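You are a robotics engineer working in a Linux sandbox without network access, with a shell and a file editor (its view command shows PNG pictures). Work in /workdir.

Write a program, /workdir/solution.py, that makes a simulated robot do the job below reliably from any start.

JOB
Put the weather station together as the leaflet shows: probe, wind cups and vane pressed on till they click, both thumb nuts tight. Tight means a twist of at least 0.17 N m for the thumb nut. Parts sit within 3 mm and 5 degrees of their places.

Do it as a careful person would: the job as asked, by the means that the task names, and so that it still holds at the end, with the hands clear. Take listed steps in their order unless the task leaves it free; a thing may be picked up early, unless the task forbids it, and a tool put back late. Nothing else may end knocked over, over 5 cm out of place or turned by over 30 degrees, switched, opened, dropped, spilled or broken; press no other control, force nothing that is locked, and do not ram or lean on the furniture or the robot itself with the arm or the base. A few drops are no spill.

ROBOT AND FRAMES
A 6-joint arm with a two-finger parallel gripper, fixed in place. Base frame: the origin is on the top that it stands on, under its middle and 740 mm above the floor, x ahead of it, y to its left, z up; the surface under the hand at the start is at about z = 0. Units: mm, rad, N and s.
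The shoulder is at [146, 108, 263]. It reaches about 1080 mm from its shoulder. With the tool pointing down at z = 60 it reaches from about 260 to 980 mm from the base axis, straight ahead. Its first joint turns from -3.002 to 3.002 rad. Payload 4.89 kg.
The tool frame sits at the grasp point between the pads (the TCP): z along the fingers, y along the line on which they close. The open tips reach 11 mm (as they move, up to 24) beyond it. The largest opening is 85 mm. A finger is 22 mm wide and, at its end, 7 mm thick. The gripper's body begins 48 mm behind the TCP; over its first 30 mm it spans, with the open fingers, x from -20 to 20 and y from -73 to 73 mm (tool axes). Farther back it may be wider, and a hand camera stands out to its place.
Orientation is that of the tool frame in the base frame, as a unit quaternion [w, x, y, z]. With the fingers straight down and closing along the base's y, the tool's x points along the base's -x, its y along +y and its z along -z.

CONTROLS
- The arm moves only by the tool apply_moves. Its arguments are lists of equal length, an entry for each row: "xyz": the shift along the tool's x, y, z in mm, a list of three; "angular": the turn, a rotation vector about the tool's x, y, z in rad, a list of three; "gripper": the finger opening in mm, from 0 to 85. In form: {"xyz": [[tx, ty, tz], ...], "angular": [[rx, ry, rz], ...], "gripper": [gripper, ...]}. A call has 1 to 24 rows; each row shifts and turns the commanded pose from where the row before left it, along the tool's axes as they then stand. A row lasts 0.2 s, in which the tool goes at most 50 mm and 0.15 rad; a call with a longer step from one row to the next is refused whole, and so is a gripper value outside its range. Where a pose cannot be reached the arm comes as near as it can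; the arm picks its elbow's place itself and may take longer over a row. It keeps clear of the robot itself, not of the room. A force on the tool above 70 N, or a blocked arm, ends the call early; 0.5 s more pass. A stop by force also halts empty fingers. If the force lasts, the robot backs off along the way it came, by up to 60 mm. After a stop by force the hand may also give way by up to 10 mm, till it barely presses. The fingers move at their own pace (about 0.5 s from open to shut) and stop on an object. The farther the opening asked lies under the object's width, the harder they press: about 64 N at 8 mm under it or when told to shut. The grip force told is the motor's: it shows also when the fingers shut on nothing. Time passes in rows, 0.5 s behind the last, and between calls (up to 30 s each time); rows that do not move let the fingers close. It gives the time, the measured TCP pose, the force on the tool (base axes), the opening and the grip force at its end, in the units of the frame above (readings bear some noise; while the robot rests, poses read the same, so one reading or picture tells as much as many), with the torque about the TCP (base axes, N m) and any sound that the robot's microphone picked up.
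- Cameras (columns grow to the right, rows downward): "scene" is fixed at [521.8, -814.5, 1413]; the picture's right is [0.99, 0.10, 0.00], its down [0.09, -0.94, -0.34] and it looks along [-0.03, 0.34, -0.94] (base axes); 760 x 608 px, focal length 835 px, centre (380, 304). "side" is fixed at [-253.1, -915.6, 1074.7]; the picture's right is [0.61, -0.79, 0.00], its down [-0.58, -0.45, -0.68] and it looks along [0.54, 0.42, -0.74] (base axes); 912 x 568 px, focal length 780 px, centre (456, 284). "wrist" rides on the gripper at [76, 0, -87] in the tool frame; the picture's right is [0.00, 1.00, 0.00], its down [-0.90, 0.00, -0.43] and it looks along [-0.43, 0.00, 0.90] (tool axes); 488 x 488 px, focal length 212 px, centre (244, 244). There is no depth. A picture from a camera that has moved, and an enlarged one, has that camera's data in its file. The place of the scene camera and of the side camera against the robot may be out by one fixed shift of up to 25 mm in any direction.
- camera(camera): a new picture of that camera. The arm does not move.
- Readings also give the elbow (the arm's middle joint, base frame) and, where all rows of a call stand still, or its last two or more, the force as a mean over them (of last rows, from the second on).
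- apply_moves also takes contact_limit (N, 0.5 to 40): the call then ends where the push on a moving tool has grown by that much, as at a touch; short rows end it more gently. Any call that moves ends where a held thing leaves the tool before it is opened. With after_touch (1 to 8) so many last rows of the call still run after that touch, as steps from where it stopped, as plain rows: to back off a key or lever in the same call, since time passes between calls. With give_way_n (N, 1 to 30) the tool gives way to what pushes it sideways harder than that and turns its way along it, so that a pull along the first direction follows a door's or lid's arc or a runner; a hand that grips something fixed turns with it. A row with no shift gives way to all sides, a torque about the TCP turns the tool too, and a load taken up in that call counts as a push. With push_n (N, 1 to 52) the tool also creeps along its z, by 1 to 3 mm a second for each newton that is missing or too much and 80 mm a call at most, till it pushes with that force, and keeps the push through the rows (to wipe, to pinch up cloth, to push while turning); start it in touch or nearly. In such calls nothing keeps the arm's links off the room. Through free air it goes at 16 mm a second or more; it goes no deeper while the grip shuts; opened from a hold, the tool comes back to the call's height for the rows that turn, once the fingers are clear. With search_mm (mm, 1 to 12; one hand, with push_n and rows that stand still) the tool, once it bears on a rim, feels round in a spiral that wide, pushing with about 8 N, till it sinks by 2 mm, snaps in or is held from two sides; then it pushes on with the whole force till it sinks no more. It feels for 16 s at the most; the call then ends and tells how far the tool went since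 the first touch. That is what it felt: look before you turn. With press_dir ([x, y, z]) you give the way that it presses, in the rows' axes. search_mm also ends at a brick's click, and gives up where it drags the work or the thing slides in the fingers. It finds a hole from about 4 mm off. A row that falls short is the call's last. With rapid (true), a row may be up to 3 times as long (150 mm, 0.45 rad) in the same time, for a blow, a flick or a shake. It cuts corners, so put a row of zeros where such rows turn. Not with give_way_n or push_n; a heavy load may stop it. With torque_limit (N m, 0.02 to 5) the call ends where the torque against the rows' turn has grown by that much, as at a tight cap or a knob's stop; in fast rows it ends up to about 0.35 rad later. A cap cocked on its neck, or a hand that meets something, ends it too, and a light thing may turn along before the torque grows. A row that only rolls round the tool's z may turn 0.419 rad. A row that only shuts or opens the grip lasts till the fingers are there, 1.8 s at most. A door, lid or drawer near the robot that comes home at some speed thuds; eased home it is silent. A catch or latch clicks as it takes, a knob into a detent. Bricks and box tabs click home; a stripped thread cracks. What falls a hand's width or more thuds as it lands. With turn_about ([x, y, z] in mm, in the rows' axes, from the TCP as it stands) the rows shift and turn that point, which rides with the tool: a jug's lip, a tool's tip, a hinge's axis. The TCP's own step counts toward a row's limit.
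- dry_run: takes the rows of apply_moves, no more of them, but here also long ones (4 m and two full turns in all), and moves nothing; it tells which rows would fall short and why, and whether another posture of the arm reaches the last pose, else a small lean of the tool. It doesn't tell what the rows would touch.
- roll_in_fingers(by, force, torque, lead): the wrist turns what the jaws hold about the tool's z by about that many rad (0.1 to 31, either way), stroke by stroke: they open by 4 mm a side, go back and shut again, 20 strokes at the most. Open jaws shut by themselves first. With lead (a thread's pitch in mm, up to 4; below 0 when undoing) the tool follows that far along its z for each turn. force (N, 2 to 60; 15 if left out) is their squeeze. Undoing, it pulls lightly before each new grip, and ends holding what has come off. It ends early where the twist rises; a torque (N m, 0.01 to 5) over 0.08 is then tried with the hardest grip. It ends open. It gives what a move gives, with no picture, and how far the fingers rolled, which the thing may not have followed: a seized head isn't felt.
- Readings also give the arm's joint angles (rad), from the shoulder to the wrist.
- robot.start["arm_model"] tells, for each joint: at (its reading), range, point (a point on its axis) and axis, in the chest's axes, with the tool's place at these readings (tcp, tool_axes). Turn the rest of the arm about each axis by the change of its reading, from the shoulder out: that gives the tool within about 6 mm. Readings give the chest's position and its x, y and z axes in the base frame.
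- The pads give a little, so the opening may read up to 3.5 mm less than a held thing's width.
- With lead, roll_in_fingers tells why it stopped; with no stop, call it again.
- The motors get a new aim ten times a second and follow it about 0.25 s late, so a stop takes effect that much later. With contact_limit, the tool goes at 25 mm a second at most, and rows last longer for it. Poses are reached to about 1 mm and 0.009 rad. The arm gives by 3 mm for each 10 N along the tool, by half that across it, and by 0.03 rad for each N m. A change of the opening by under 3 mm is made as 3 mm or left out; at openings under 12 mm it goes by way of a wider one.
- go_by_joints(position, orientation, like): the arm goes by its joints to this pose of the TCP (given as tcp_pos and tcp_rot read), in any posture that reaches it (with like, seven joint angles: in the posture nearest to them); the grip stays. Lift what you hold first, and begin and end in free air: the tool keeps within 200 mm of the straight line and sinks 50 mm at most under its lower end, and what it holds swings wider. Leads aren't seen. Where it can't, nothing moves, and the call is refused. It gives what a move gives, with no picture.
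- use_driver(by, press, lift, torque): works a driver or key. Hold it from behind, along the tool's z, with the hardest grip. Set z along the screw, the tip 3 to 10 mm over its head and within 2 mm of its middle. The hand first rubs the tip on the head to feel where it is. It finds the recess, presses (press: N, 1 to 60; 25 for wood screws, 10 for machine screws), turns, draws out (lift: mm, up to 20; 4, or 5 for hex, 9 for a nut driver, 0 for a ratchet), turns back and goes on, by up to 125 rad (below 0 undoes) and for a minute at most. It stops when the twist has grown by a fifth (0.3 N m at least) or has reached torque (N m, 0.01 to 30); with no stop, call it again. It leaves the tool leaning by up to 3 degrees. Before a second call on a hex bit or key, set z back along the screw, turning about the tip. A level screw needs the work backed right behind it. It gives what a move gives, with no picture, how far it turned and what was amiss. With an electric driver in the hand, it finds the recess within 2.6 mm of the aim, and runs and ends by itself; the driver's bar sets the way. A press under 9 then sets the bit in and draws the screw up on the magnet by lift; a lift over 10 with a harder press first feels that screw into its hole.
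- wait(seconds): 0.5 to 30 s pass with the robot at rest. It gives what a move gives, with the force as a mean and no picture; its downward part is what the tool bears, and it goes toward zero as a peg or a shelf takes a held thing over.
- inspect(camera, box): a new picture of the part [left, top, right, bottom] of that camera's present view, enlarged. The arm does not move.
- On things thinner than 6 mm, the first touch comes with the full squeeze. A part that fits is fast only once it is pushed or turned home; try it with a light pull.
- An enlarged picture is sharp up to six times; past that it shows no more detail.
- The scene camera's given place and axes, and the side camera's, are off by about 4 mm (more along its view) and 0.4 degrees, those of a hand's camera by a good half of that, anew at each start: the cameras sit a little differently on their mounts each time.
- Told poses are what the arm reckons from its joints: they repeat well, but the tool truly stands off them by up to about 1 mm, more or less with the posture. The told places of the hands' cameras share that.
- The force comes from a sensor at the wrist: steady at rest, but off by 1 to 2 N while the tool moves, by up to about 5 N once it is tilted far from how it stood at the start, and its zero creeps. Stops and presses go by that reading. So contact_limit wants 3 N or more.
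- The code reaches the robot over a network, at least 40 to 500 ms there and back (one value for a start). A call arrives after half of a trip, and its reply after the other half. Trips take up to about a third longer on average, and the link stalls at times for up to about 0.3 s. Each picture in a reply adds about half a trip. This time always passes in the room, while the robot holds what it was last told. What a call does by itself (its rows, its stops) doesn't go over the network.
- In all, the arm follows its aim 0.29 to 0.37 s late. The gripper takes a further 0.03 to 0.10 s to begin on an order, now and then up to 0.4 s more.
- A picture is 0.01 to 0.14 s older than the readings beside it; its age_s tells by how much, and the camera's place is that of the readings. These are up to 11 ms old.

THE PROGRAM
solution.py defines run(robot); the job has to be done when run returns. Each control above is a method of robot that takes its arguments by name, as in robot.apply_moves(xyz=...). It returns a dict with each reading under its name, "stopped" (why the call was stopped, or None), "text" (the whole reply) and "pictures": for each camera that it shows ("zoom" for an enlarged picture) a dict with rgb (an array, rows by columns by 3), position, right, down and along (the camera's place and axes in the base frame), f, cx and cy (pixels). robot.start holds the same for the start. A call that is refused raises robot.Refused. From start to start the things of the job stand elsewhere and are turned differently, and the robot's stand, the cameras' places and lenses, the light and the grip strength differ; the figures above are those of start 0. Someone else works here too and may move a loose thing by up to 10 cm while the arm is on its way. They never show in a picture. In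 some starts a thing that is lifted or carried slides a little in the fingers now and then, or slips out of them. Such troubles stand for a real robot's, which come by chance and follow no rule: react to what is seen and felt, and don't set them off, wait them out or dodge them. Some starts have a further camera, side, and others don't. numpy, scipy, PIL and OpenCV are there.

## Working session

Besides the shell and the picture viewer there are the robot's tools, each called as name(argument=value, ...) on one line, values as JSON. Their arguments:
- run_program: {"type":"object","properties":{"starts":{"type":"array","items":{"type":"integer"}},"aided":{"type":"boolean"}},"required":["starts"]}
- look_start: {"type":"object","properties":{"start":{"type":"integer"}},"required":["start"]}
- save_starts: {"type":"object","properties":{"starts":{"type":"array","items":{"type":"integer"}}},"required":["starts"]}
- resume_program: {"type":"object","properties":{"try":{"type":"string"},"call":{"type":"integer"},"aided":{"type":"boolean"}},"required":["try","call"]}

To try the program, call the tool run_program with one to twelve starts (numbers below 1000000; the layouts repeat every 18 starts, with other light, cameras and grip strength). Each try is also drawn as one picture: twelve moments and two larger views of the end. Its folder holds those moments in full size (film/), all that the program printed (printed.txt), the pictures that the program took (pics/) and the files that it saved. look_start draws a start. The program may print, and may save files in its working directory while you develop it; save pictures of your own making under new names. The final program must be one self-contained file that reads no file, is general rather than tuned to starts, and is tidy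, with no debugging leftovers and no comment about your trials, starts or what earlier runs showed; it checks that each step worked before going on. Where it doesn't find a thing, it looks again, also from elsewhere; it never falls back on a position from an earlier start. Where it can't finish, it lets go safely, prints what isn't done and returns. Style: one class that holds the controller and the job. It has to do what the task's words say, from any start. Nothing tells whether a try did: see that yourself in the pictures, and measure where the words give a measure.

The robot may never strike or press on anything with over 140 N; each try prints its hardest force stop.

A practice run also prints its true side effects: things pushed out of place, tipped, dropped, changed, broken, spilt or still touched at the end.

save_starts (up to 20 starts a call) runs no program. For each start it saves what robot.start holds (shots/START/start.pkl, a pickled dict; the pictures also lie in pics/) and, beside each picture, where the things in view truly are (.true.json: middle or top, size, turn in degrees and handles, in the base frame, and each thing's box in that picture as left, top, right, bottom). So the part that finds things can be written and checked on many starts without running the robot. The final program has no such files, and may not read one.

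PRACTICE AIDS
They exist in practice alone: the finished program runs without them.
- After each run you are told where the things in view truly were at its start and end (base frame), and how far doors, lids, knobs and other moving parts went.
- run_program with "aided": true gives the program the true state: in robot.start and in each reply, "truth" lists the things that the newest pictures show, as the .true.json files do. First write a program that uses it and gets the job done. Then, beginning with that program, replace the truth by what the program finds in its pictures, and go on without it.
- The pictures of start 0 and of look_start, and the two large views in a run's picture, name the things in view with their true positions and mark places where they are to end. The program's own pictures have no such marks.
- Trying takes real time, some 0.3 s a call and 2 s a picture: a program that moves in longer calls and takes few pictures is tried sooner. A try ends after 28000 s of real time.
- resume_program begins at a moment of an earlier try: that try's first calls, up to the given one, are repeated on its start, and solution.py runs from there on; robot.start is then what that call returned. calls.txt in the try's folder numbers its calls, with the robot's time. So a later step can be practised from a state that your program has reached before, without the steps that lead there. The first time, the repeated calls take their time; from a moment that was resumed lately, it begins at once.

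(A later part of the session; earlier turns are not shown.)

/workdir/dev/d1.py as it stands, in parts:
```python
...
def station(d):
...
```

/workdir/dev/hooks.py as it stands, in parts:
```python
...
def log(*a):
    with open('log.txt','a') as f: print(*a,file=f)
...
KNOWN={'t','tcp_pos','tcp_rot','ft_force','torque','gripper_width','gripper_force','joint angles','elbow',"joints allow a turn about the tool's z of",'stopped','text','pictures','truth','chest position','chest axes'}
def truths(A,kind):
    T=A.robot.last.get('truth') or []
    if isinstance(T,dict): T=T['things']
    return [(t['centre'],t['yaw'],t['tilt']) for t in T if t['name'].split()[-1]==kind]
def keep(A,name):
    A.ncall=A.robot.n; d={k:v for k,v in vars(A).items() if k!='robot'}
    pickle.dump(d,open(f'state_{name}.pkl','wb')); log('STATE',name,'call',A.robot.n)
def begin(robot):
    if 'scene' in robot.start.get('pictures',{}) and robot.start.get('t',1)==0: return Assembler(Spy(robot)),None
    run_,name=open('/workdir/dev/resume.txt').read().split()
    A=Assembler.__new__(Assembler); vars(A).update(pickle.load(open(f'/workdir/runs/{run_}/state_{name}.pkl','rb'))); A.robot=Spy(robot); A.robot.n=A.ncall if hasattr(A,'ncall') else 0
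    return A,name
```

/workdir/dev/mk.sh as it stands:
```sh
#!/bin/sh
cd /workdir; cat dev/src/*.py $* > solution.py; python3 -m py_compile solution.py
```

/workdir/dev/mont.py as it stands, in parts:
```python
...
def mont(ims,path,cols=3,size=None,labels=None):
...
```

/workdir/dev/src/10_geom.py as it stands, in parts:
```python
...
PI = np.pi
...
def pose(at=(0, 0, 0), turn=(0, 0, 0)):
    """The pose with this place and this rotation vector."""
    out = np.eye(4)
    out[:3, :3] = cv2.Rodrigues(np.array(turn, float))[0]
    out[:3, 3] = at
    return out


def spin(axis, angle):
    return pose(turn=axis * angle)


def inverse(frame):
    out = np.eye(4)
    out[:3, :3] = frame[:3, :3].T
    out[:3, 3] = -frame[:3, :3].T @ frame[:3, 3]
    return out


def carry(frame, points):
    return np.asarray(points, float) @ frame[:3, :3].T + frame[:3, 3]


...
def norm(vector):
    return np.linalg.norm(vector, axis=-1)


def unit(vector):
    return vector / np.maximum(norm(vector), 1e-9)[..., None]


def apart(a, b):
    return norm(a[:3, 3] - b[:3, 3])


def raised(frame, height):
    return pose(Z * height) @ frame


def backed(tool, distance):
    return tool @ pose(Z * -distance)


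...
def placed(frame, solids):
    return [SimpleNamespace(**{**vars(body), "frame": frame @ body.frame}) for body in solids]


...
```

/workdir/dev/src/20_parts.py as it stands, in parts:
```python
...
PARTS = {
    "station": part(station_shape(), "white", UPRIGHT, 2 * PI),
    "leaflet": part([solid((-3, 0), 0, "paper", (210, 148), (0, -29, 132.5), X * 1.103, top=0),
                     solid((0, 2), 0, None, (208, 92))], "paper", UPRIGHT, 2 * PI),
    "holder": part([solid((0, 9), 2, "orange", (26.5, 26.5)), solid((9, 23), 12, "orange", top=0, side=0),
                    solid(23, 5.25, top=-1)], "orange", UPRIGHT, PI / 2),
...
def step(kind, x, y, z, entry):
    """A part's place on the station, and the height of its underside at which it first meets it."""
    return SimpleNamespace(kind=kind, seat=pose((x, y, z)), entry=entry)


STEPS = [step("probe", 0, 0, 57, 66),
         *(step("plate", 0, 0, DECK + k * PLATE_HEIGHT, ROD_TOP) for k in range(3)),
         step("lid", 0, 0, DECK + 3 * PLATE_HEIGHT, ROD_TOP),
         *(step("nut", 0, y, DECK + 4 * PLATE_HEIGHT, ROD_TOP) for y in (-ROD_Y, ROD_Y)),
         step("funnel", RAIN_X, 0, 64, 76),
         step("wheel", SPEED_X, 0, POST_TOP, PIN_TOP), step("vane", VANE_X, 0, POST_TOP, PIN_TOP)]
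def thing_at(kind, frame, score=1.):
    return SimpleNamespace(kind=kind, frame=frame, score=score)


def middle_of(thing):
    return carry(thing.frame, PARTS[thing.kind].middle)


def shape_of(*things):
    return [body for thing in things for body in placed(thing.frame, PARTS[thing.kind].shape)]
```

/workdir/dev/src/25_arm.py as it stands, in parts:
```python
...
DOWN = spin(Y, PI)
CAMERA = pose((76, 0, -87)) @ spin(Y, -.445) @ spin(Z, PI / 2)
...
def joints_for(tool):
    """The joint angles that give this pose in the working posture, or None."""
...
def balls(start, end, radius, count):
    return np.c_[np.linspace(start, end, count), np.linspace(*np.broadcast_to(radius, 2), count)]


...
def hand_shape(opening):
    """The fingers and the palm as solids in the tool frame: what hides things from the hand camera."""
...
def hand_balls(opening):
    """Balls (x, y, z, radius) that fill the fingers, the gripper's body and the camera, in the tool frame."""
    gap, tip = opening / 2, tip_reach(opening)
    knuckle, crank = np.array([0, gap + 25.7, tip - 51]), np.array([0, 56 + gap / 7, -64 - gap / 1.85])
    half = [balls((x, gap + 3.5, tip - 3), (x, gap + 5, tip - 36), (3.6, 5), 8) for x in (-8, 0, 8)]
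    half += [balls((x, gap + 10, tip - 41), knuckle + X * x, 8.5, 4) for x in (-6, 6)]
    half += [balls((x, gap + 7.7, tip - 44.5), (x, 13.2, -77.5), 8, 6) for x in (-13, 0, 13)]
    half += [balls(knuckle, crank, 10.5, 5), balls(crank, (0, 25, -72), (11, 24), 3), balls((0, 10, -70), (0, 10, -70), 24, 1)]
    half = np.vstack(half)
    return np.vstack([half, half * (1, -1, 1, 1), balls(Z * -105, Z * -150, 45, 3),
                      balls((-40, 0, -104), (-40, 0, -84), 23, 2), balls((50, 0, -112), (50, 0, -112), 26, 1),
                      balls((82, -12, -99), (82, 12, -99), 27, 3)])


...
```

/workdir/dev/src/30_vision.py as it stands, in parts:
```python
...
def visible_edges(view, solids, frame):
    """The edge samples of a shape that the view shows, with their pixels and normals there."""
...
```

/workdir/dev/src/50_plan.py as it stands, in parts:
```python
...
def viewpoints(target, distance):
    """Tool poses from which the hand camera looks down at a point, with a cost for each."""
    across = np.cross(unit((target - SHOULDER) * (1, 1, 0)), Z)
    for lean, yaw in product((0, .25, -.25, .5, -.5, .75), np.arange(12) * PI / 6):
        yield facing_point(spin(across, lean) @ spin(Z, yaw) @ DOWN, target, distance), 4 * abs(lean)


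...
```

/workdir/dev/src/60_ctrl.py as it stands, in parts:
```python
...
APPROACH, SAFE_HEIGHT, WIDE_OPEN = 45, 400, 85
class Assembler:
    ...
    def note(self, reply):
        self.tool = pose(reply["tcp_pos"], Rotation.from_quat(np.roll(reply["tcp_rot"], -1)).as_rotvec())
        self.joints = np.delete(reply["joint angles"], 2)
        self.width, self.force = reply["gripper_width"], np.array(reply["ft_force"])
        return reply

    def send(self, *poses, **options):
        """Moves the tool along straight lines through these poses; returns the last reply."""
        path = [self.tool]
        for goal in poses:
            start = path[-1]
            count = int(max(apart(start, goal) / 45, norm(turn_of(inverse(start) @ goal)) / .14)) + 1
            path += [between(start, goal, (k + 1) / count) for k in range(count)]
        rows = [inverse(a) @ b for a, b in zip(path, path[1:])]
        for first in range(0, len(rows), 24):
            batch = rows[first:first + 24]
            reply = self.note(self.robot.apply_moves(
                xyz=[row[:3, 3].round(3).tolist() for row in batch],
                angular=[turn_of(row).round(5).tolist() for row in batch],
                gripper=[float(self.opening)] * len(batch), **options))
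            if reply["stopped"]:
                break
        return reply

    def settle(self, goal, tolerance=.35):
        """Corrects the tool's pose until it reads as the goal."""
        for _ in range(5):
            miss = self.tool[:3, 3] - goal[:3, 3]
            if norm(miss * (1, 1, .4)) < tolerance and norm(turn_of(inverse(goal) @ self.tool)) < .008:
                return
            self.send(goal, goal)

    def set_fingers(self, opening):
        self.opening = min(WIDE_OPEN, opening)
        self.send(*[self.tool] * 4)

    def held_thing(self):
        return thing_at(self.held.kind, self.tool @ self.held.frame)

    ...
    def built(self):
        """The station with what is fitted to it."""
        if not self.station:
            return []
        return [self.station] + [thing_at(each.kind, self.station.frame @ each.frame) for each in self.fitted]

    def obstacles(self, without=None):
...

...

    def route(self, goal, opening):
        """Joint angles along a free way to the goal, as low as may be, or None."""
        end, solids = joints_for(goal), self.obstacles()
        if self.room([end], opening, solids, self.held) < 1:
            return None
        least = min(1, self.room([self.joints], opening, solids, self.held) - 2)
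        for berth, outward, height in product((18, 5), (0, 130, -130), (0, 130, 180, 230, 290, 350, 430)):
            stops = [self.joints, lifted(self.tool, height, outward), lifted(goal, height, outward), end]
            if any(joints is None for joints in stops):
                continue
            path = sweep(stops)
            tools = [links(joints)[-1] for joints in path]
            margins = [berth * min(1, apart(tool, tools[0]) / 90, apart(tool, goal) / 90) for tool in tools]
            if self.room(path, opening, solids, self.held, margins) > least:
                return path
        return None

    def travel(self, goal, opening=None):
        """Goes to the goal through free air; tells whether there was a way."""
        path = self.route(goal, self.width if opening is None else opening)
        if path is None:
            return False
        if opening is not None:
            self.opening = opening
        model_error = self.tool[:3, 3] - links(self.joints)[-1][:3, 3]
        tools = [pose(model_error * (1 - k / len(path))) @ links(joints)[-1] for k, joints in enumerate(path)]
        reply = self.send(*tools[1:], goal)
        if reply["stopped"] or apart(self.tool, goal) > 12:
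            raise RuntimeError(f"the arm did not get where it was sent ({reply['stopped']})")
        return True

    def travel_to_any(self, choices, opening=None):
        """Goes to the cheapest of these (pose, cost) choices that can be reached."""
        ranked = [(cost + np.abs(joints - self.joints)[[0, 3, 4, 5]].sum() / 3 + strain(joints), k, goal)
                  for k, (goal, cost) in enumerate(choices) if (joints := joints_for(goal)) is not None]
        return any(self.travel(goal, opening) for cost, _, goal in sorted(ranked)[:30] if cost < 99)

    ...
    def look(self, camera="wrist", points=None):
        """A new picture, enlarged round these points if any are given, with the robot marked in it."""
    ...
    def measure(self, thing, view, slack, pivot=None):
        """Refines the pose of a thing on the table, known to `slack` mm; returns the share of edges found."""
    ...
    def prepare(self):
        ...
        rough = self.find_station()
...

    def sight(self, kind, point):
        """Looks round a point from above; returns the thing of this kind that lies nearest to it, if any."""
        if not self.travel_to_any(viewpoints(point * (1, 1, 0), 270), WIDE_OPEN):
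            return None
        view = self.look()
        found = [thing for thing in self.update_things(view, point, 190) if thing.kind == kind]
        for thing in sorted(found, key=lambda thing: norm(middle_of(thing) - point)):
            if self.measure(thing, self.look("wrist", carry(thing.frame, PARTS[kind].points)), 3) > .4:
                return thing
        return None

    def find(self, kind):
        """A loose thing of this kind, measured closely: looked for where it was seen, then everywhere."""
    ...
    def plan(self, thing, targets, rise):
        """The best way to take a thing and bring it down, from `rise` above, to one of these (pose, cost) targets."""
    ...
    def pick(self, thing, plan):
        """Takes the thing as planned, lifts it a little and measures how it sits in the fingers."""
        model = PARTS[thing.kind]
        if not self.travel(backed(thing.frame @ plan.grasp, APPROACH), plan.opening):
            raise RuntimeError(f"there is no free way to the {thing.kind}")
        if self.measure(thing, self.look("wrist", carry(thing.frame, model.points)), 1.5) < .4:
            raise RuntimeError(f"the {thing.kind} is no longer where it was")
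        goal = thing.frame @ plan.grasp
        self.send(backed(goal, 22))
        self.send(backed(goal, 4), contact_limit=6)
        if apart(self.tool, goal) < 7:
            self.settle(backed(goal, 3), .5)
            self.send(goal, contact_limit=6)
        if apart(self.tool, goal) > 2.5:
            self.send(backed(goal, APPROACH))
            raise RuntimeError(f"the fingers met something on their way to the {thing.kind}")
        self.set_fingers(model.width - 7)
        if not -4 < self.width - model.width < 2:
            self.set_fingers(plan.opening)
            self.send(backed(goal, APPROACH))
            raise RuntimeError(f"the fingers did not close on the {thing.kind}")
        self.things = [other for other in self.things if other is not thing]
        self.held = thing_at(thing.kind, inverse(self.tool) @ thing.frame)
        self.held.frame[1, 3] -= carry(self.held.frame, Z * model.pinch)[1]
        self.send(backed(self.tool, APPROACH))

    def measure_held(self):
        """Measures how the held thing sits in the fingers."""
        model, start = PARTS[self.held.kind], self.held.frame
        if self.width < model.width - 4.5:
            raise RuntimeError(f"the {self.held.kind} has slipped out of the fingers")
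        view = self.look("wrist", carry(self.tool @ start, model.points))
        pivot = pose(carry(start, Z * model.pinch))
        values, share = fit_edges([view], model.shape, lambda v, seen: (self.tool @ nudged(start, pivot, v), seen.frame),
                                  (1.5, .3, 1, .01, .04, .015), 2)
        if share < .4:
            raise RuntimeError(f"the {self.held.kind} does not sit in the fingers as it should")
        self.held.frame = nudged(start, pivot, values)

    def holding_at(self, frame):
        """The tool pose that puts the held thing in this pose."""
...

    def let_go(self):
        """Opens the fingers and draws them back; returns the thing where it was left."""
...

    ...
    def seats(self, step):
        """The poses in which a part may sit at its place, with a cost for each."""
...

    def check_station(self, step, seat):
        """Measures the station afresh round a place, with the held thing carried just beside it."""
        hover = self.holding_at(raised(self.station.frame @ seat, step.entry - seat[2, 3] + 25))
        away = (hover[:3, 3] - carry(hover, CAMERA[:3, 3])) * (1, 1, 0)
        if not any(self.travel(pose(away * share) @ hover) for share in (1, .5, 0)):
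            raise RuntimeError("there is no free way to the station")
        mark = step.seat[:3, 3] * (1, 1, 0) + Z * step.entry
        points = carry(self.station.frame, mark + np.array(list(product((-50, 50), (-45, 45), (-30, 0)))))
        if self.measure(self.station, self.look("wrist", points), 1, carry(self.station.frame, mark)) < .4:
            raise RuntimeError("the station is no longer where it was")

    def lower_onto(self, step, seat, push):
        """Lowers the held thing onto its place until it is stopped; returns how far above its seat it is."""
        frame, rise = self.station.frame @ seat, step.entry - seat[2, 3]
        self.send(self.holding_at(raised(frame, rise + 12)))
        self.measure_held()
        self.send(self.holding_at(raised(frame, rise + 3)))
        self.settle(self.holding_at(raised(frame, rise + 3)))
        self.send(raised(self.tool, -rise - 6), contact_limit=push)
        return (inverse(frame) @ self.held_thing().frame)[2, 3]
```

View /workdir/start0/pics/000_scene.png

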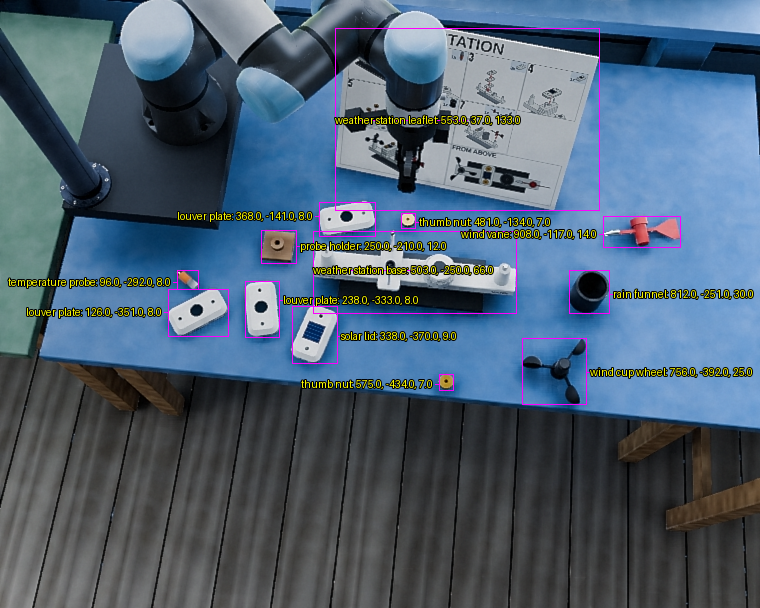

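```bash
cd /workdir; python3 - <<'EOF'
import re
p='dev/src/25_arm.py'; s=open(p).read()
s=s.replace("""    half += [balls((x, gap + 10, tip - 41), knuckle + X * x, 8.5, 4) for x in (-6, 6)]
""","""    half += [balls((x, gap + 9, tip - 13), (x, gap + 10, tip - 34), 4.5, 5) for x in (-3, 3)]
    half += [balls((x, gap + 10, tip - 41), knuckle + X * x, 8.5, 4) for x in (-6, 6)]
""")
open(p,'w').write(s)
p='dev/src/60_ctrl.py'; s=open(p).read()
s=s.replace('''        """Moves the tool along straight lines through these poses; returns the last reply."""
''','''        """Moves the tool along straight lines through these poses; tells whether a touch ended the move."""
''')
s=s.replace('''            if reply["stopped"]:
                break
        return reply
''','''            if reply["stopped"]:
                if "contact_limit" in options and "as much as was asked" in reply["stopped"]:
                    return True
                raise RuntimeError(reply["stopped"])
        return False
''')
s=s.replace('''        reply = self.send(*tools[1:], goal)
        if reply["stopped"] or apart(self.tool, goal) > 12:
            raise RuntimeError(f"the arm did not get where it was sent ({reply['stopped']})")
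''','''        self.send(*tools[1:], goal)
        if apart(self.tool, goal) > 12:
            raise RuntimeError("the arm did not get where it was sent")
''')
a=s.index("    def check_station(self"); 
s=s[:a]+'''    def check_station(self, step, seat):
        """Measures the station afresh round a place, with the held thing carried above or just beside it."""
        hover = self.holding_at(raised(self.station.frame @ seat, step.entry - seat[2, 3] + 25))
        away = unit((hover[:3, 3] - carry(hover, CAMERA[:3, 3])) * (1, 1, 0))
        mark = step.seat[:3, 3] * (1, 1, 0) + Z * step.entry

        def edges_shown(tool):
            hiders = placed(tool, hand_shape(self.width) + shape_of(self.held)) + shape_of(*self.built()[1:])
            view = SimpleNamespace(**{**vars(self.lenses["wrist"]), "frame": tool @ self.mount, "hiders": hiders})
            seen = visible_edges(view, PARTS["station"].shape, self.station.frame)
            return (seen.scale * np.exp(-norm(seen.points - mark) / 40)).sum()

        if not any(map(self.travel, sorted((pose(away * shift) @ hover for shift in (0, 25, 50, 75)),
                                           key=edges_shown, reverse=True))):
            raise RuntimeError("there is no free way to the station")
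        points = carry(self.station.frame, mark + np.array(list(product((-50, 50), (-45, 45), (-30, 0)))))
        if self.measure(self.station, self.look("wrist", points), 1, carry(self.station.frame, mark)) < .4:
            raise RuntimeError("the station is no longer where it was")

    def lower_onto(self, step, seat, push):
        """Lowers the held thing onto its place until it is stopped; returns how far above its seat it is."""
        frame, rise = self.station.frame @ seat, step.entry - seat[2, 3]
        if not self.travel(self.holding_at(raised(frame, rise + 15))):
            raise RuntimeError(f"there is no free way to the {step.kind}'s place")
        self.measure_held()
        self.send(self.holding_at(raised(frame, rise + 3)), contact_limit=5)
        self.settle(self.holding_at(raised(frame, rise + 3)))
        self.send(raised(self.tool, -rise - 8), contact_limit=push)
        return (inverse(frame) @ self.held_thing().frame)[2, 3]
'''
open(p,'w').write(s)
EOF
cat > dev/e5.py <<'EOF'


def press(A,st,top_z,limit=50):
    top=A.station.frame@pose(st.seat[:3,3]*(1,1,0)+Z*top_z)
    A.travel_to_any([(backed(top@spin(Z,k*PI/2)@DOWN,24+40),0) for k in range(4)],0)
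    goal=A.tool.copy(); goal[:2,3]=top[:2,3]
    A.send(raised(goal,-45),contact_limit=4)
    for n in range(20):
        r=A.note(A.robot.apply_moves(xyz=[[0,0,2.5],[0,0,0]],angular=[[0,0,0]]*2,gripper=[0,0]))
        log('press',A.tool[2,3].round(2),A.force,{a:b for a,b in r.items() if a not in KNOWN})
        if A.force[2]>limit: break
    A.send(backed(A.tool,70)); A.look()

def run(robot):
    A,at=begin(robot); t0=time.time()
    try:
        if not at: A.prepare(); keep(A,'prep')
        for k,st in list(enumerate(STEPS))[len(A.fitted):5]:
            thing=A.find(st.kind); plan=A.plan(thing,A.seats(st),st.entry-st.seat[2,3])
            log(st.kind,middle_of(thing).round(1),truths(A,st.kind))
            A.pick(thing,plan); log('width',A.width)
            A.measure_held(); seat=inverse(A.station.frame)@plan.target
            A.check_station(st,seat); keep(A,f'hover{k}')
            h=A.lower_onto(st,seat,8); log('height',h,A.force); A.look(); keep(A,f'down{k}')
            A.let_go(); A.fitted.append(thing_at(st.kind,seat)); A.look(); log(truths(A,st.kind))
            if st.kind=='probe': press(A,st,103+3); log(truths(A,'probe'))
            keep(A,f'done{k}')
    except Exception as e:
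        import traceback; log(traceback.format_exc()[-700:]); keep(A,'fail')
    log('real',time.time()-t0)
EOF
cat dev/resume.txt; dev/mk.sh dev/hooks.py dev/e5.py
```

```text
012_start0 prep
```

resume_program(try="012_start0", call=20, aided=true)

```text
start 0: the program ran to its end; ended at 175 s after 72 calls; force stops 0; side effects: station louver is still touched; picture: runs/017_start0/film.png
truly, at the start (base frame, mm): weather station base middle [503.0, -250.0, 66.0], turned 0.0 degrees; louver plate middle [368.0, -141.0, 8.0], turned 107.0 degrees; louver plate middle [238.0, -333.0, 8.0], turned 13.0 degrees; louver plate middle [126.0, -351.0, 8.0], turned 126.0 degrees; solar lid middle [338.0, -370.0, 9.0], turned 165.0 degrees; rain funnel middle [812.0, -251.0, 30.0], turned 124.0 degrees; temperature probe middle [96.0, -292.0, 8.0], turned -34.0 degrees; thumb nut middle [481.0, -134.0, 7.0], turned -12.0 degrees; thumb nut middle [575.0, -434.0, 7.0], turned -162.0 degrees; wind cup wheel middle [756.0, -392.0, 25.0], turned 178.0 degrees; wind vane middle [908.0, -117.0, 14.0], turned 15.0 degrees; weather station leaflet middle [553.0, 37.0, 133.0], turned -7.0 degrees; probe holder middle [250.0, -210.0, 12.0], turned 0.0 degrees
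truly, at the end (base frame, mm): weather station base middle [481.0, -246.0, 72.0], turned -19.0 degrees; louver plate middle [367.0, -139.0, 8.0], turned 107.0 degrees; louver plate middle [461.0, -300.0, 164.0], turned 0.0 degrees; louver plate middle [126.0, -351.0, 8.0], turned 126.0 degrees; solar lid middle [338.0, -370.0, 9.0], turned 165.0 degrees; rain funnel middle [812.0, -251.0, 30.0], turned 124.0 degrees; temperature probe middle [464.0, -376.0, 8.0], turned -155.0 degrees; thumb nut middle [481.0, -134.0, 7.0], turned -12.0 degrees; thumb nut middle [575.0, -434.0, 7.0], turned -162.0 degrees; wind cup wheel middle [756.0, -392.0, 25.0], turned 178.0 degrees; wind vane middle [908.0, -117.0, 14.0], turned 15.0 degrees; probe holder middle [250.0, -210.0, 12.0], turned 0.0 degrees; weather station leaflet middle [553.0, 37.0, 133.0], turned -7.0 degrees
```

```bash
cd /workdir; cut -c1-230 runs/017_start0/log.txt | head -70; cat runs/017_start0/calls.txt | cut -c1-150 | sed -n 18,50p
```

```text
  fit0 measure 0.87 [ 0.55 -0.71  0.03] [0.    0.    0.038] 
probe [  96.9 -292.4    8.6] [([96.0, -292.0, 8.0], -34.0, 90)]
  fit1 measure 0.94 [0.14 0.1  0.03] [0.    0.    0.003] 
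  #8 t70.0 apply_moves {'contact_limit': 6} z[108.4, -300.0, 27.5] F[-0.9, 1.7, -2.2] T[-0.05, 0.05, 0.08] w33.3 stop=None {}
  #14 t78.3 apply_moves {'contact_limit': 6} z[104.6, -298.0, 25.6] F[-0.9, 1.9, -2.2] T[-0.07, 0.04, 0.08] w33.3 stop=None {}
width 14.8
  fit2 measure_held 0.89 [0.27 0.18 0.06] [ 0.     0.003 -0.   ] 
  fit3 measure 0.73 [ 0.37  0.17 -0.09] [ 0.001 -0.002 -0.   ] 
STATE hover0 call 20
  fit4 measure_held 0.42 [ 0.12 -0.3   0.23] [ 0.005  0.065 -0.009] 
  #23 t97.7 apply_moves {'contact_limit': 5} z[460.8, -231.6, 102.1] F[0.8, 0.6, 0.1] T[0.02, 0.11, -0.03] w14.8 stop=None {}
  #28 t105.0 apply_moves {'contact_limit': 8} z[460.6, -231.0, 98.2] F[-1.5, 0.9, -0.4] T[0.0, 0.2, -0.09] w14.8 stop=stopped in row 1: the force on the tool changed by as much as was asked; the commanded pose now lies on the row'
height 8.435330317427983 [-1.5  0.9 -0.4]
STATE down0 call 29
[([461.0, -250.0, 89.0], 91.0, 1)]
  #34 t115.4 apply_moves {'contact_limit': 4} z[460.9, -248.2, 169.4] F[0.9, 0.5, -17.9] T[0.03, 0.15, 0.08] w5.9 stop=stopped in row 1: the force on the tool changed by as much as was asked; the commanded pose now lies on the row
press 168.3 [ -0.2   1.  -15.6] {}
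press 165.8 [ -0.5   0.8 -16.1] {}
press 164.6 [ -2.7   1.7 -11.9] {}
press 163.5 [-8.4  4.3 -6.1] {}
press 160.4 [-6.3  2.9 -8.9] {}
press 157.6 [-7.6  3.5 -7.4] {}
press 157.4 [-9.8  5.5 -2.5] {}
press 157.2 [-10.4   8.    5.6] {}
press 157.0 [-11.6  10.1  10.7] {}
press 157.0 [-13.4  12.6  16.9] {}
press 156.6 [-14.6  15.7  24.6] {}
press 156.6 [-16.4  18.3  31. ] {}
press 156.2 [-17.1  20.6  35.9] {}
press 154.9 [-17.8  24.2  41.6] {}
press 152.8 [-15.6  24.8  41.4] {}
press 150.4 [-15.3  25.3  40.9] {}
press 147.5 [-15.7  26.3  40.1] {}
press 144.7 [-12.8  27.   39.1] {}
press 141.3 [-11.8  27.7  37.4] {}
press 138.6 [-11.4  28.7  37.4] {}
[([464.0, -376.0, 8.0], -155.0, 90)]
STATE done0 call 56
  fit5 measure 0.96 [ 1.3  -0.89  0.13] [-0.001 -0.001 -0.004] 
plate [ 239.2 -333.1    9.1] [([367.0, -139.0, 8.0], 107.0, 0), ([238.0, -333.0, 8.0], 13.0, 0), ([126.0, -351.0, 8.0], 126.0, 0)]
  fit6 measure 0.99 [0.03 0.03 0.02] [ 0.001  0.    -0.   ] 
  #63 t160.0 apply_moves {'contact_limit': 6} z[239.3, -333.4, 27.5] F[0.0, -0.2, 1.0] T[0.04, -0.03, 0.03] w72.5 stop=None {}
  #67 t165.5 apply_moves {'contact_limit': 6} z[239.3, -333.1, 23.0] F[0.3, -0.1, 0.5] T[-0.01, 0.02, 0.0] w72.5 stop=None {}
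width 54.0
  fit7 measure_held 0.89 [0.15 0.33 0.25] [ 0.001 -0.001  0.003] 
  fit8 measure 0.00 [ 0.08 -0.66  0.01] [-0.001 -0.    -0.   ] 
Traceback (most recent call last):
  File "solution.py", line 1227, in run
    A.check_station(st,seat); keep(A,f'hover{k}')
    ~~~~~~~~~~~~~~~^^^^^^^^^
  File "solution.py", line 1147, in check_station
    raise RuntimeError("the station is no longer where it was")
RuntimeError: the station is no longer where it was

STATE fail call 72
real 145.7974898815155
18 44.1 s inspect
19 48.3 s apply_moves
20 48.7 s inspect
21 53.3 s apply_moves
22 53.7 s camera
23 56.5 s inspect
24 64.7 s apply_moves
25 66.3 s apply_moves
26 66.7 s inspect
27 68.2 s apply_moves
28 70.0 s apply_moves
29 71.4 s apply_moves
30 72.8 s apply_moves
31 74.2 s apply_moves
32 75.7 s apply_moves
33 77.1 s apply_moves
34 78.3 s apply_moves
35 80.3 s apply_moves
36 81.7 s apply_moves
37 82.1 s inspect
38 88.4 s apply_moves
39 90.4 s apply_moves
40 90.8 s inspect
41 95.5 s apply_moves
42 95.9 s inspect
43 97.7 s apply_moves
44 99.2 s apply_moves
45 100.7 s apply_moves
46 102.1 s apply_moves
47 103.5 s apply_moves
48 105.0 s apply_moves
49 105.6 s camera
50 107.9 s apply_moves
```

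View /workdir/runs/017_start0/film.png

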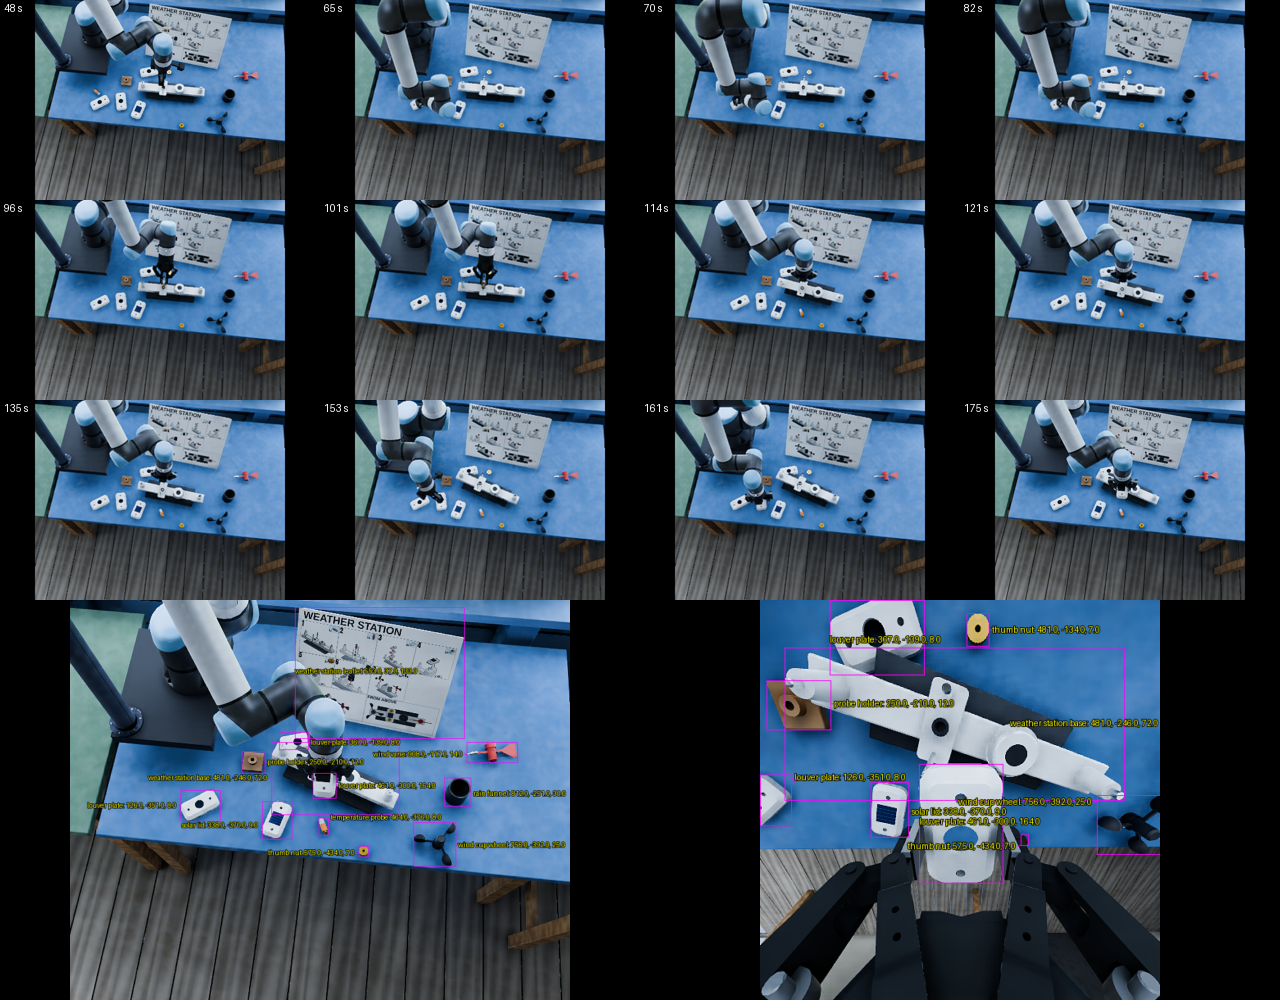

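```bash
cd /workdir; ls runs/017_start0/pics | grep png | head -30; python3 - <<'EOF'
import sys,cv2,glob; sys.path.insert(0,'dev'); from mont import mont
d='runs/017_start0/'
fs=[d+'fit003.jpg',d+'fit004.jpg']+sorted(glob.glob(d+'pics/*wrist.png'))[1:4]
print(fs)
mont([cv2.imread(f)[...,::-1] for f in fs],'dev/view/a.png',3,520)
EOF
```

```text
028_zoom.png
031_wrist.png
032_zoom.png
036_zoom.png
050_zoom.png
054_zoom.png
057_zoom.png
065_wrist.png
069_wrist.png
098_wrist.png
100_wrist.png
101_zoom.png
104_zoom.png
114_zoom.png
117_zoom.png
['runs/017_start0/fit003.jpg', 'runs/017_start0/fit004.jpg', 'runs/017_start0/pics/065_wrist.png', 'runs/017_start0/pics/069_wrist.png', 'runs/017_start0/pics/098_wrist.png']
```

View /workdir/dev/view/a.png

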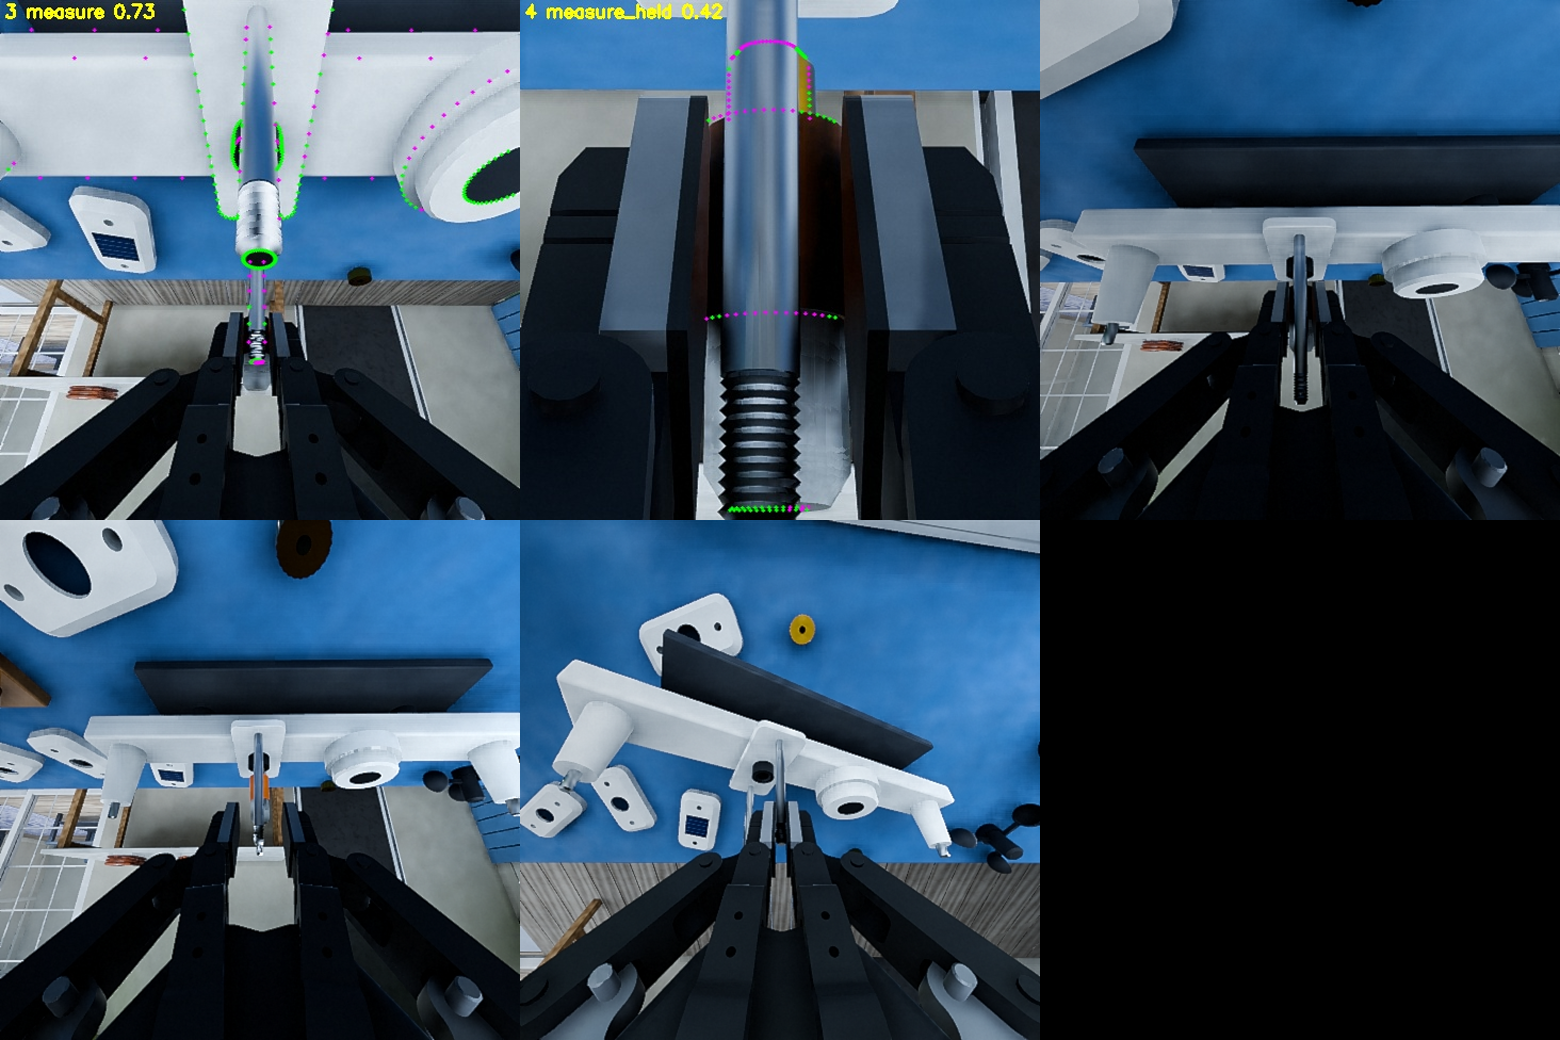

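```bash
cd /workdir; python3 - <<'EOF'
p='dev/src/25_arm.py'; s=open(p).read()
s=s.replace("""    half = np.vstack(half)
    return""","""    if opening < 20:
        half += [balls((x, 0, tip - 12), (x, 0, -60), 8, 9) for x in (-6, 6)]
    half = np.vstack(half)
    return""")
open(p,'w').write(s)
p='dev/src/60_ctrl.py'; s=open(p).read()
s=s.replace('''    def route(self, goal, opening):
        """Joint angles along a free way to the goal, as low as may be, or None."""
        end, solids = joints_for(goal), self.obstacles()
''','''    def route(self, goal):
        """Joint angles along a free way to the goal, as low as may be, or None."""
        end, solids, opening = joints_for(goal), self.obstacles(), self.width
''')
s=s.replace('''    def travel(self, goal, opening=None):''','''    def travel(self, goal):''')
s=s.replace('''        path = self.route(goal, self.width if opening is None else opening)
''','''        path = self.route(goal)
''')
s=s.replace('''        if opening is not None:
            self.opening = opening
''','')
s=s.replace("def travel_to_any(self, choices, opening=None)","def travel_to_any(self, choices)").replace("self.travel(goal, opening) for","self.travel(goal) for")
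s=s.replace('''viewpoints(point * (1, 1, 0), 270), WIDE_OPEN):
            return None
''','''viewpoints(point * (1, 1, 0), 270)):
            return None
        self.set_fingers(WIDE_OPEN)
''')
s=s.replace('''        if not self.travel(backed(thing.frame @ plan.grasp, APPROACH), plan.opening):''','''        self.set_fingers(plan.opening)
        if not self.travel(backed(thing.frame @ plan.grasp, APPROACH)):''')
s=s.replace('''        self.opening = min(WIDE_OPEN, opening)
        self.send(*[self.tool] * 4)
''','''        if opening != self.opening:
            self.opening = opening
            self.send(*[self.tool] * 4)
''')
s=s.replace('''        pivot = pose(carry(start, Z * model.pinch))
        values''','''        view.hiders = view.hiders + shape_of(*self.built())
        pivot = pose(carry(start, Z * model.pinch))
        values''')
open(p,'w').write(s)
EOF
cat > dev/e5.py <<'EOF'


def pushlog(A,step=2.5,limit=50,n=16):
    f0=A.force.copy()
    for _ in range(n):
        d=inverse(A.tool)[:3,:3]@(-Z*step)
        r=A.note(A.robot.apply_moves(xyz=[d.tolist(),[0,0,0]],angular=[[0,0,0]]*2,gripper=[A.opening]*2))
        log('push',A.tool[:3,3].round(2),(A.force-f0).round(1),r['torque'],{a:b for a,b in r.items() if a not in KNOWN})
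        if A.force[2]-f0[2]>limit or norm((A.force-f0)[:2])>15: break

def press(A,st,top_z,limit=50):
    top=A.station.frame@pose(st.seat[:3,3]*(1,1,0)+Z*top_z)
    A.travel_to_any([(backed(top@spin(Z,k*PI/2)@DOWN,24+40),0) for k in range(4)]); A.set_fingers(0)
    goal=A.tool.copy(); goal[:2,3]=top[:2,3]
    A.send(raised(goal,-55),contact_limit=4)
    pushlog(A,limit=limit)
    A.send(backed(A.tool,70)); A.look()

def run(robot):
    A,at=begin(robot); t0=time.time()
    try:
        if not at: A.prepare(); keep(A,'prep')
        for k,st in list(enumerate(STEPS))[len(A.fitted):2]:
            thing=A.find(st.kind); plan=A.plan(thing,A.seats(st),st.entry-st.seat[2,3])
            log(st.kind,middle_of(thing).round(1),truths(A,st.kind))
            A.pick(thing,plan); log('width',A.width)
            A.measure_held(); seat=inverse(A.station.frame)@plan.target
            A.check_station(st,seat); keep(A,f'hover{k}')
            h=A.lower_onto(st,seat,8); log('height',h,A.force); A.look(); keep(A,f'down{k}')
            if st.kind=='probe':
                pushlog(A,limit=25); A.look(); log(truths(A,'probe')); A.send(A.tool@pose(),)
            A.let_go(); A.fitted.append(thing_at(st.kind,seat)); A.look(); log(truths(A,st.kind))
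            if st.kind=='probe': press(A,st,103+3); log(truths(A,'probe'))
            keep(A,f'done{k}')
    except Exception as e:
        import traceback; log(traceback.format_exc()[-700:]); keep(A,'fail')
    log('real',time.time()-t0)
EOF
dev/mk.sh dev/hooks.py dev/e5.py
```

```text
(no output)
```

resume_program(try="012_start0", call=20, aided=true)

```text
start 0: the program ran to its end; ended at 185 s after 75 calls; force stops 0; side effects: none; picture: runs/018_start0/film.png
truly, at the start (base frame, mm): weather station base middle [503.0, -250.0, 66.0], turned 0.0 degrees; louver plate middle [368.0, -141.0, 8.0], turned 107.0 degrees; louver plate middle [238.0, -333.0, 8.0], turned 13.0 degrees; louver plate middle [126.0, -351.0, 8.0], turned 126.0 degrees; solar lid middle [338.0, -370.0, 9.0], turned 165.0 degrees; rain funnel middle [812.0, -251.0, 30.0], turned 124.0 degrees; temperature probe middle [96.0, -292.0, 8.0], turned -34.0 degrees; thumb nut middle [481.0, -134.0, 7.0], turned -12.0 degrees; thumb nut middle [575.0, -434.0, 7.0], turned -162.0 degrees; wind cup wheel middle [756.0, -392.0, 25.0], turned 178.0 degrees; wind vane middle [908.0, -117.0, 14.0], turned 15.0 degrees; weather station leaflet middle [553.0, 37.0, 133.0], turned -7.0 degrees; probe holder middle [250.0, -210.0, 12.0], turned 0.0 degrees
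truly, at the end (base frame, mm): weather station base middle [503.0, -250.0, 66.0], turned 0.0 degrees; louver plate middle [368.0, -141.0, 8.0], turned 107.0 degrees; louver plate middle [461.0, -249.0, 64.0], turned 0.0 degrees; louver plate middle [126.0, -351.0, 8.0], turned 126.0 degrees; solar lid middle [338.0, -370.0, 9.0], turned 165.0 degrees; rain funnel middle [812.0, -251.0, 30.0], turned 124.0 degrees; temperature probe middle [460.0, -250.0, 80.0], turned 180.0 degrees; thumb nut middle [481.0, -134.0, 7.0], turned -12.0 degrees; thumb nut middle [575.0, -434.0, 7.0], turned -162.0 degrees; wind cup wheel middle [756.0, -392.0, 25.0], turned 178.0 degrees; wind vane middle [908.0, -117.0, 14.0], turned 15.0 degrees; probe holder middle [250.0, -210.0, 12.0], turned 0.0 degrees; weather station leaflet middle [553.0, 37.0, 133.0], turned -7.0 degrees
```

```bash
cd /workdir; cut -c1-200 runs/018_start0/log.txt | head -70
```

```text
  fit0 measure 0.87 [ 0.53 -0.73  0.03] [0.    0.    0.038] 
probe [  96.9 -292.4    8.6] [([96.0, -292.0, 8.0], -34.0, 90)]
  fit1 measure 0.95 [0.08 0.03 0.05] [0.    0.001 0.004] 
  #9 t72.0 apply_moves {'contact_limit': 6} z[107.9, -300.3, 27.4] F[-0.9, 1.6, -2.1] T[-0.05, 0.05, 0.06] w33.3 stop=None {}
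  #11 t74.6 apply_moves {'contact_limit': 6} z[106.0, -297.6, 26.3] F[-0.8, 1.8, -2.5] T[-0.05, 0.08, 0.09] w33.3 stop=None {}
width 14.8
  fit2 measure_held 0.95 [ 0.15 -0.03  0.12] [-0.003  0.002  0.005] 
  fit3 measure 0.76 [ 0.03 -0.33 -0.17] [-0.001 -0.     0.003] 
STATE hover0 call 17
  fit4 measure_held 0.96 [-0.29 -0.04  0.82] [ 0.    -0.006 -0.001] 
  #20 t94.8 apply_moves {'contact_limit': 5} z[443.1, -249.2, 103.9] F[0.0, -0.2, 2.1] T[0.06, 0.18, 0.0] w14.8 stop=None {}
  #21 t96.4 apply_moves {'contact_limit': 8} z[443.0, -249.2, 97.3] F[0.7, -0.7, -2.3] T[0.12, 0.27, 0.04] w14.8 stop=stopped in row 1: the force on the tool changed by as much as was asked; the comma
height 5.036439759246086 [ 0.7 -0.7 -2.3]
STATE down0 call 22
push [ 442.9 -249.1   97.5] [-0.8  0.8  6.7] [0.12, 0.19, 0.05] {}
push [ 442.6 -249.1   97.3] [-1.6  1.7 14.9] [0.13, 0.09, 0.06] {}
push [ 442.5 -249.1   96.4] [-4.5  1.8 18.7] [0.17, 0.11, 0.07] {}
push [ 442.6 -249.1   92.4] [-3.4  2.2 16. ] [0.14, 0.08, 0.07] {'heard': 'snap'}
push [ 442.5 -249.1   92.2] [-1.7  2.5 21.1] [0.19, 0.01, 0.09] {}
push [ 442.9 -249.3   91.7] [-2.   3.4 29.1] [0.25, -0.14, 0.11] {}
[([460.0, -250.0, 80.0], 180.0, 0)]
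[([460.0, -250.0, 80.0], 180.0, 0)]
  #36 t121.0 apply_moves {'contact_limit': 4} z[460.7, -250.1, 127.7] F[0.5, 0.0, 2.1] T[-0.01, 0.03, 0.02] w0.0 stop=stopped in row 2: the force on the tool changed by as much as was asked; the comma
push [ 460.7 -250.1  127.6] [-1.1  0.8  4.4] [0.01, 0.05, 0.02] {}
push [ 460.7 -250.2  127.6] [-2.6  2.5 12.7] [0.06, 0.1, 0.01] {}
push [ 460.8 -250.3  127.6] [-3.6  3.5 18. ] [0.09, 0.12, 0.01] {}
push [ 461.  -250.2  127.6] [-4.5  2.8 25.5] [0.07, 0.18, 0.02] {}
push [ 461.5 -250.6  127.7] [-6.2  4.5 33.4] [0.11, 0.22, 0.03] {}
push [ 461.8 -250.6  127.7] [-7.1  5.2 38.4] [0.15, 0.24, 0.02] {}
push [ 461.6 -250.9  127.7] [-6.   6.  43.4] [0.17, 0.23, 0.03] {}
push [ 461.8 -251.3  127.6] [-6.8  7.  51.3] [0.26, 0.25, 0.03] {}
[([460.0, -250.0, 80.0], 180.0, 0)]
STATE done0 call 46
  fit5 measure 0.96 [ 0.48 -0.45  0.1 ] [-0.001  0.001  0.025] 
plate [ 239.3 -333.1    9. ] [([368.0, -141.0, 8.0], 107.0, 0), ([238.0, -333.0, 8.0], 13.0, 0), ([126.0, -351.0, 8.0], 126.0, 0)]
  fit6 measure 0.99 [-0.2  -0.03 -0.05] [0.001 0.    0.   ] 
  #55 t152.2 apply_moves {'contact_limit': 6} z[239.4, -333.2, 26.8] F[-0.4, 0.2, 0.7] T[-0.01, -0.05, 0.01] w72.2 stop=None {}
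  #57 t154.8 apply_moves {'contact_limit': 6} z[239.1, -333.3, 22.3] F[0.1, 0.1, 0.7] T[0.0, -0.01, 0.01] w72.2 stop=None {}
width 54.0
  fit7 measure_held 0.90 [ 0.02  0.48 -0.22] [ 0.001 -0.002  0.002] 
  fit8 measure 0.75 [0.08 0.1  0.08] [ 0.001  0.    -0.003] 
STATE hover1 call 62
  fit9 measure_held 0.75 [ 0.26 -0.19 -0.24] [-0.001 -0.003  0.   ] 
  #65 t168.2 apply_moves {'contact_limit': 5} z[460.7, -250.0, 156.9] F[0.2, -0.1, 0.1] T[0.0, 0.01, 0.01] w54.0 stop=None {}
  #71 t179.9 apply_moves {'contact_limit': 8} z[461.1, -249.0, 78.6] F[0.1, -0.3, 1.4] T[0.05, 0.01, 0.03] w54.0 stop=stopped in row 2: the force on the tool changed by as much as was asked; the comma
height 0.3213157720931932 [ 0.1 -0.3  1.4]
STATE down1 call 72
[([368.0, -141.0, 8.0], 107.0, 0), ([461.0, -249.0, 64.0], 0.0, 0), ([126.0, -351.0, 8.0], 126.0, 0)]
STATE done1 call 75
real 154.82496976852417
```

```bash
cd /workdir; tail -2 runs/018_start0/calls.txt; echo "018_start0 done1" > dev/resume.txt
python3 - <<'EOF'
p='dev/e5.py'; s=open(p).read()
a=s.index("def run(")
s=s[:a]+'''def run(robot):
    A,at=begin(robot); t0=time.time()
    try:
        if not at: A.prepare(); keep(A,'prep')
        for k,st in list(enumerate(STEPS))[len(A.fitted):6]:
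            thing=A.find(st.kind); plan=A.plan(thing,A.seats(st),st.entry-st.seat[2,3])
            log(st.kind,middle_of(thing).round(1),truths(A,st.kind))
            A.pick(thing,plan); log('width',A.width)
            A.measure_held(); seat=inverse(A.station.frame)@plan.target
            A.check_station(st,seat); keep(A,f'hover{k}')
            h=A.lower_onto(st,seat,8 if st.kind!='nut' else 4); log('height',h,A.force); A.look(); keep(A,f'down{k}'); log(truths(A,st.kind))
            if st.kind=='nut':
                for n in range(4):
                    r=A.note(A.robot.roll_in_fingers(by=12.6,force=15,torque=.25,lead=1)); log(r['text'].replace('\\n',' | ')); A.look(); log(truths(A,'nut'))
                break
            A.let_go(); A.fitted.append(thing_at(st.kind,seat)); A.look(); log(truths(A,st.kind))
            keep(A,f'done{k}')
    except Exception as e:
        import traceback; log(traceback.format_exc()[-700:]); keep(A,'fail')
    log('real',time.time()-t0)
'''
open(p,'w').write(s)
EOF
dev/mk.sh dev/hooks.py dev/e5.py
```

```text
94 184.0 s apply_moves
95 184.4 s camera
```

resume_program(try="018_start0", call=95, aided=true)

```text
start 0: the program ran to its end; ended at 559 s after 114 calls; force stops 0; side effects: none; picture: runs/019_start0/film.png
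truly, at the start (base frame, mm): weather station base middle [503.0, -250.0, 66.0], turned 0.0 degrees; louver plate middle [368.0, -141.0, 8.0], turned 107.0 degrees; louver plate middle [238.0, -333.0, 8.0], turned 13.0 degrees; louver plate middle [126.0, -351.0, 8.0], turned 126.0 degrees; solar lid middle [338.0, -370.0, 9.0], turned 165.0 degrees; rain funnel middle [812.0, -251.0, 30.0], turned 124.0 degrees; temperature probe middle [96.0, -292.0, 8.0], turned -34.0 degrees; thumb nut middle [481.0, -134.0, 7.0], turned -12.0 degrees; thumb nut middle [575.0, -434.0, 7.0], turned -162.0 degrees; wind cup wheel middle [756.0, -392.0, 25.0], turned 178.0 degrees; wind vane middle [908.0, -117.0, 14.0], turned 15.0 degrees; weather station leaflet middle [553.0, 37.0, 133.0], turned -7.0 degrees; probe holder middle [250.0, -210.0, 12.0], turned 0.0 degrees
truly, at the end (base frame, mm): weather station base middle [503.0, -250.0, 66.0], turned 0.0 degrees; louver plate middle [461.0, -251.0, 96.0], turned 0.0 degrees; louver plate middle [461.0, -250.0, 64.0], turned 0.0 degrees; louver plate middle [461.0, -251.0, 80.0], turned -180.0 degrees; solar lid middle [461.0, -251.0, 113.0], turned -180.0 degrees; rain funnel middle [812.0, -251.0, 30.0], turned 124.0 degrees; temperature probe middle [460.0, -250.0, 80.0], turned 180.0 degrees; thumb nut middle [481.0, -134.0, 7.0], turned -12.0 degrees; thumb nut middle [460.0, -282.0, 127.0], turned 153.0 degrees; wind cup wheel middle [756.0, -392.0, 25.0], turned 178.0 degrees; wind vane middle [908.0, -117.0, 14.0], turned 15.0 degrees; probe holder middle [250.0, -210.0, 12.0], turned 0.0 degrees; weather station leaflet middle [553.0, 37.0, 133.0], turned -7.0 degrees
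```

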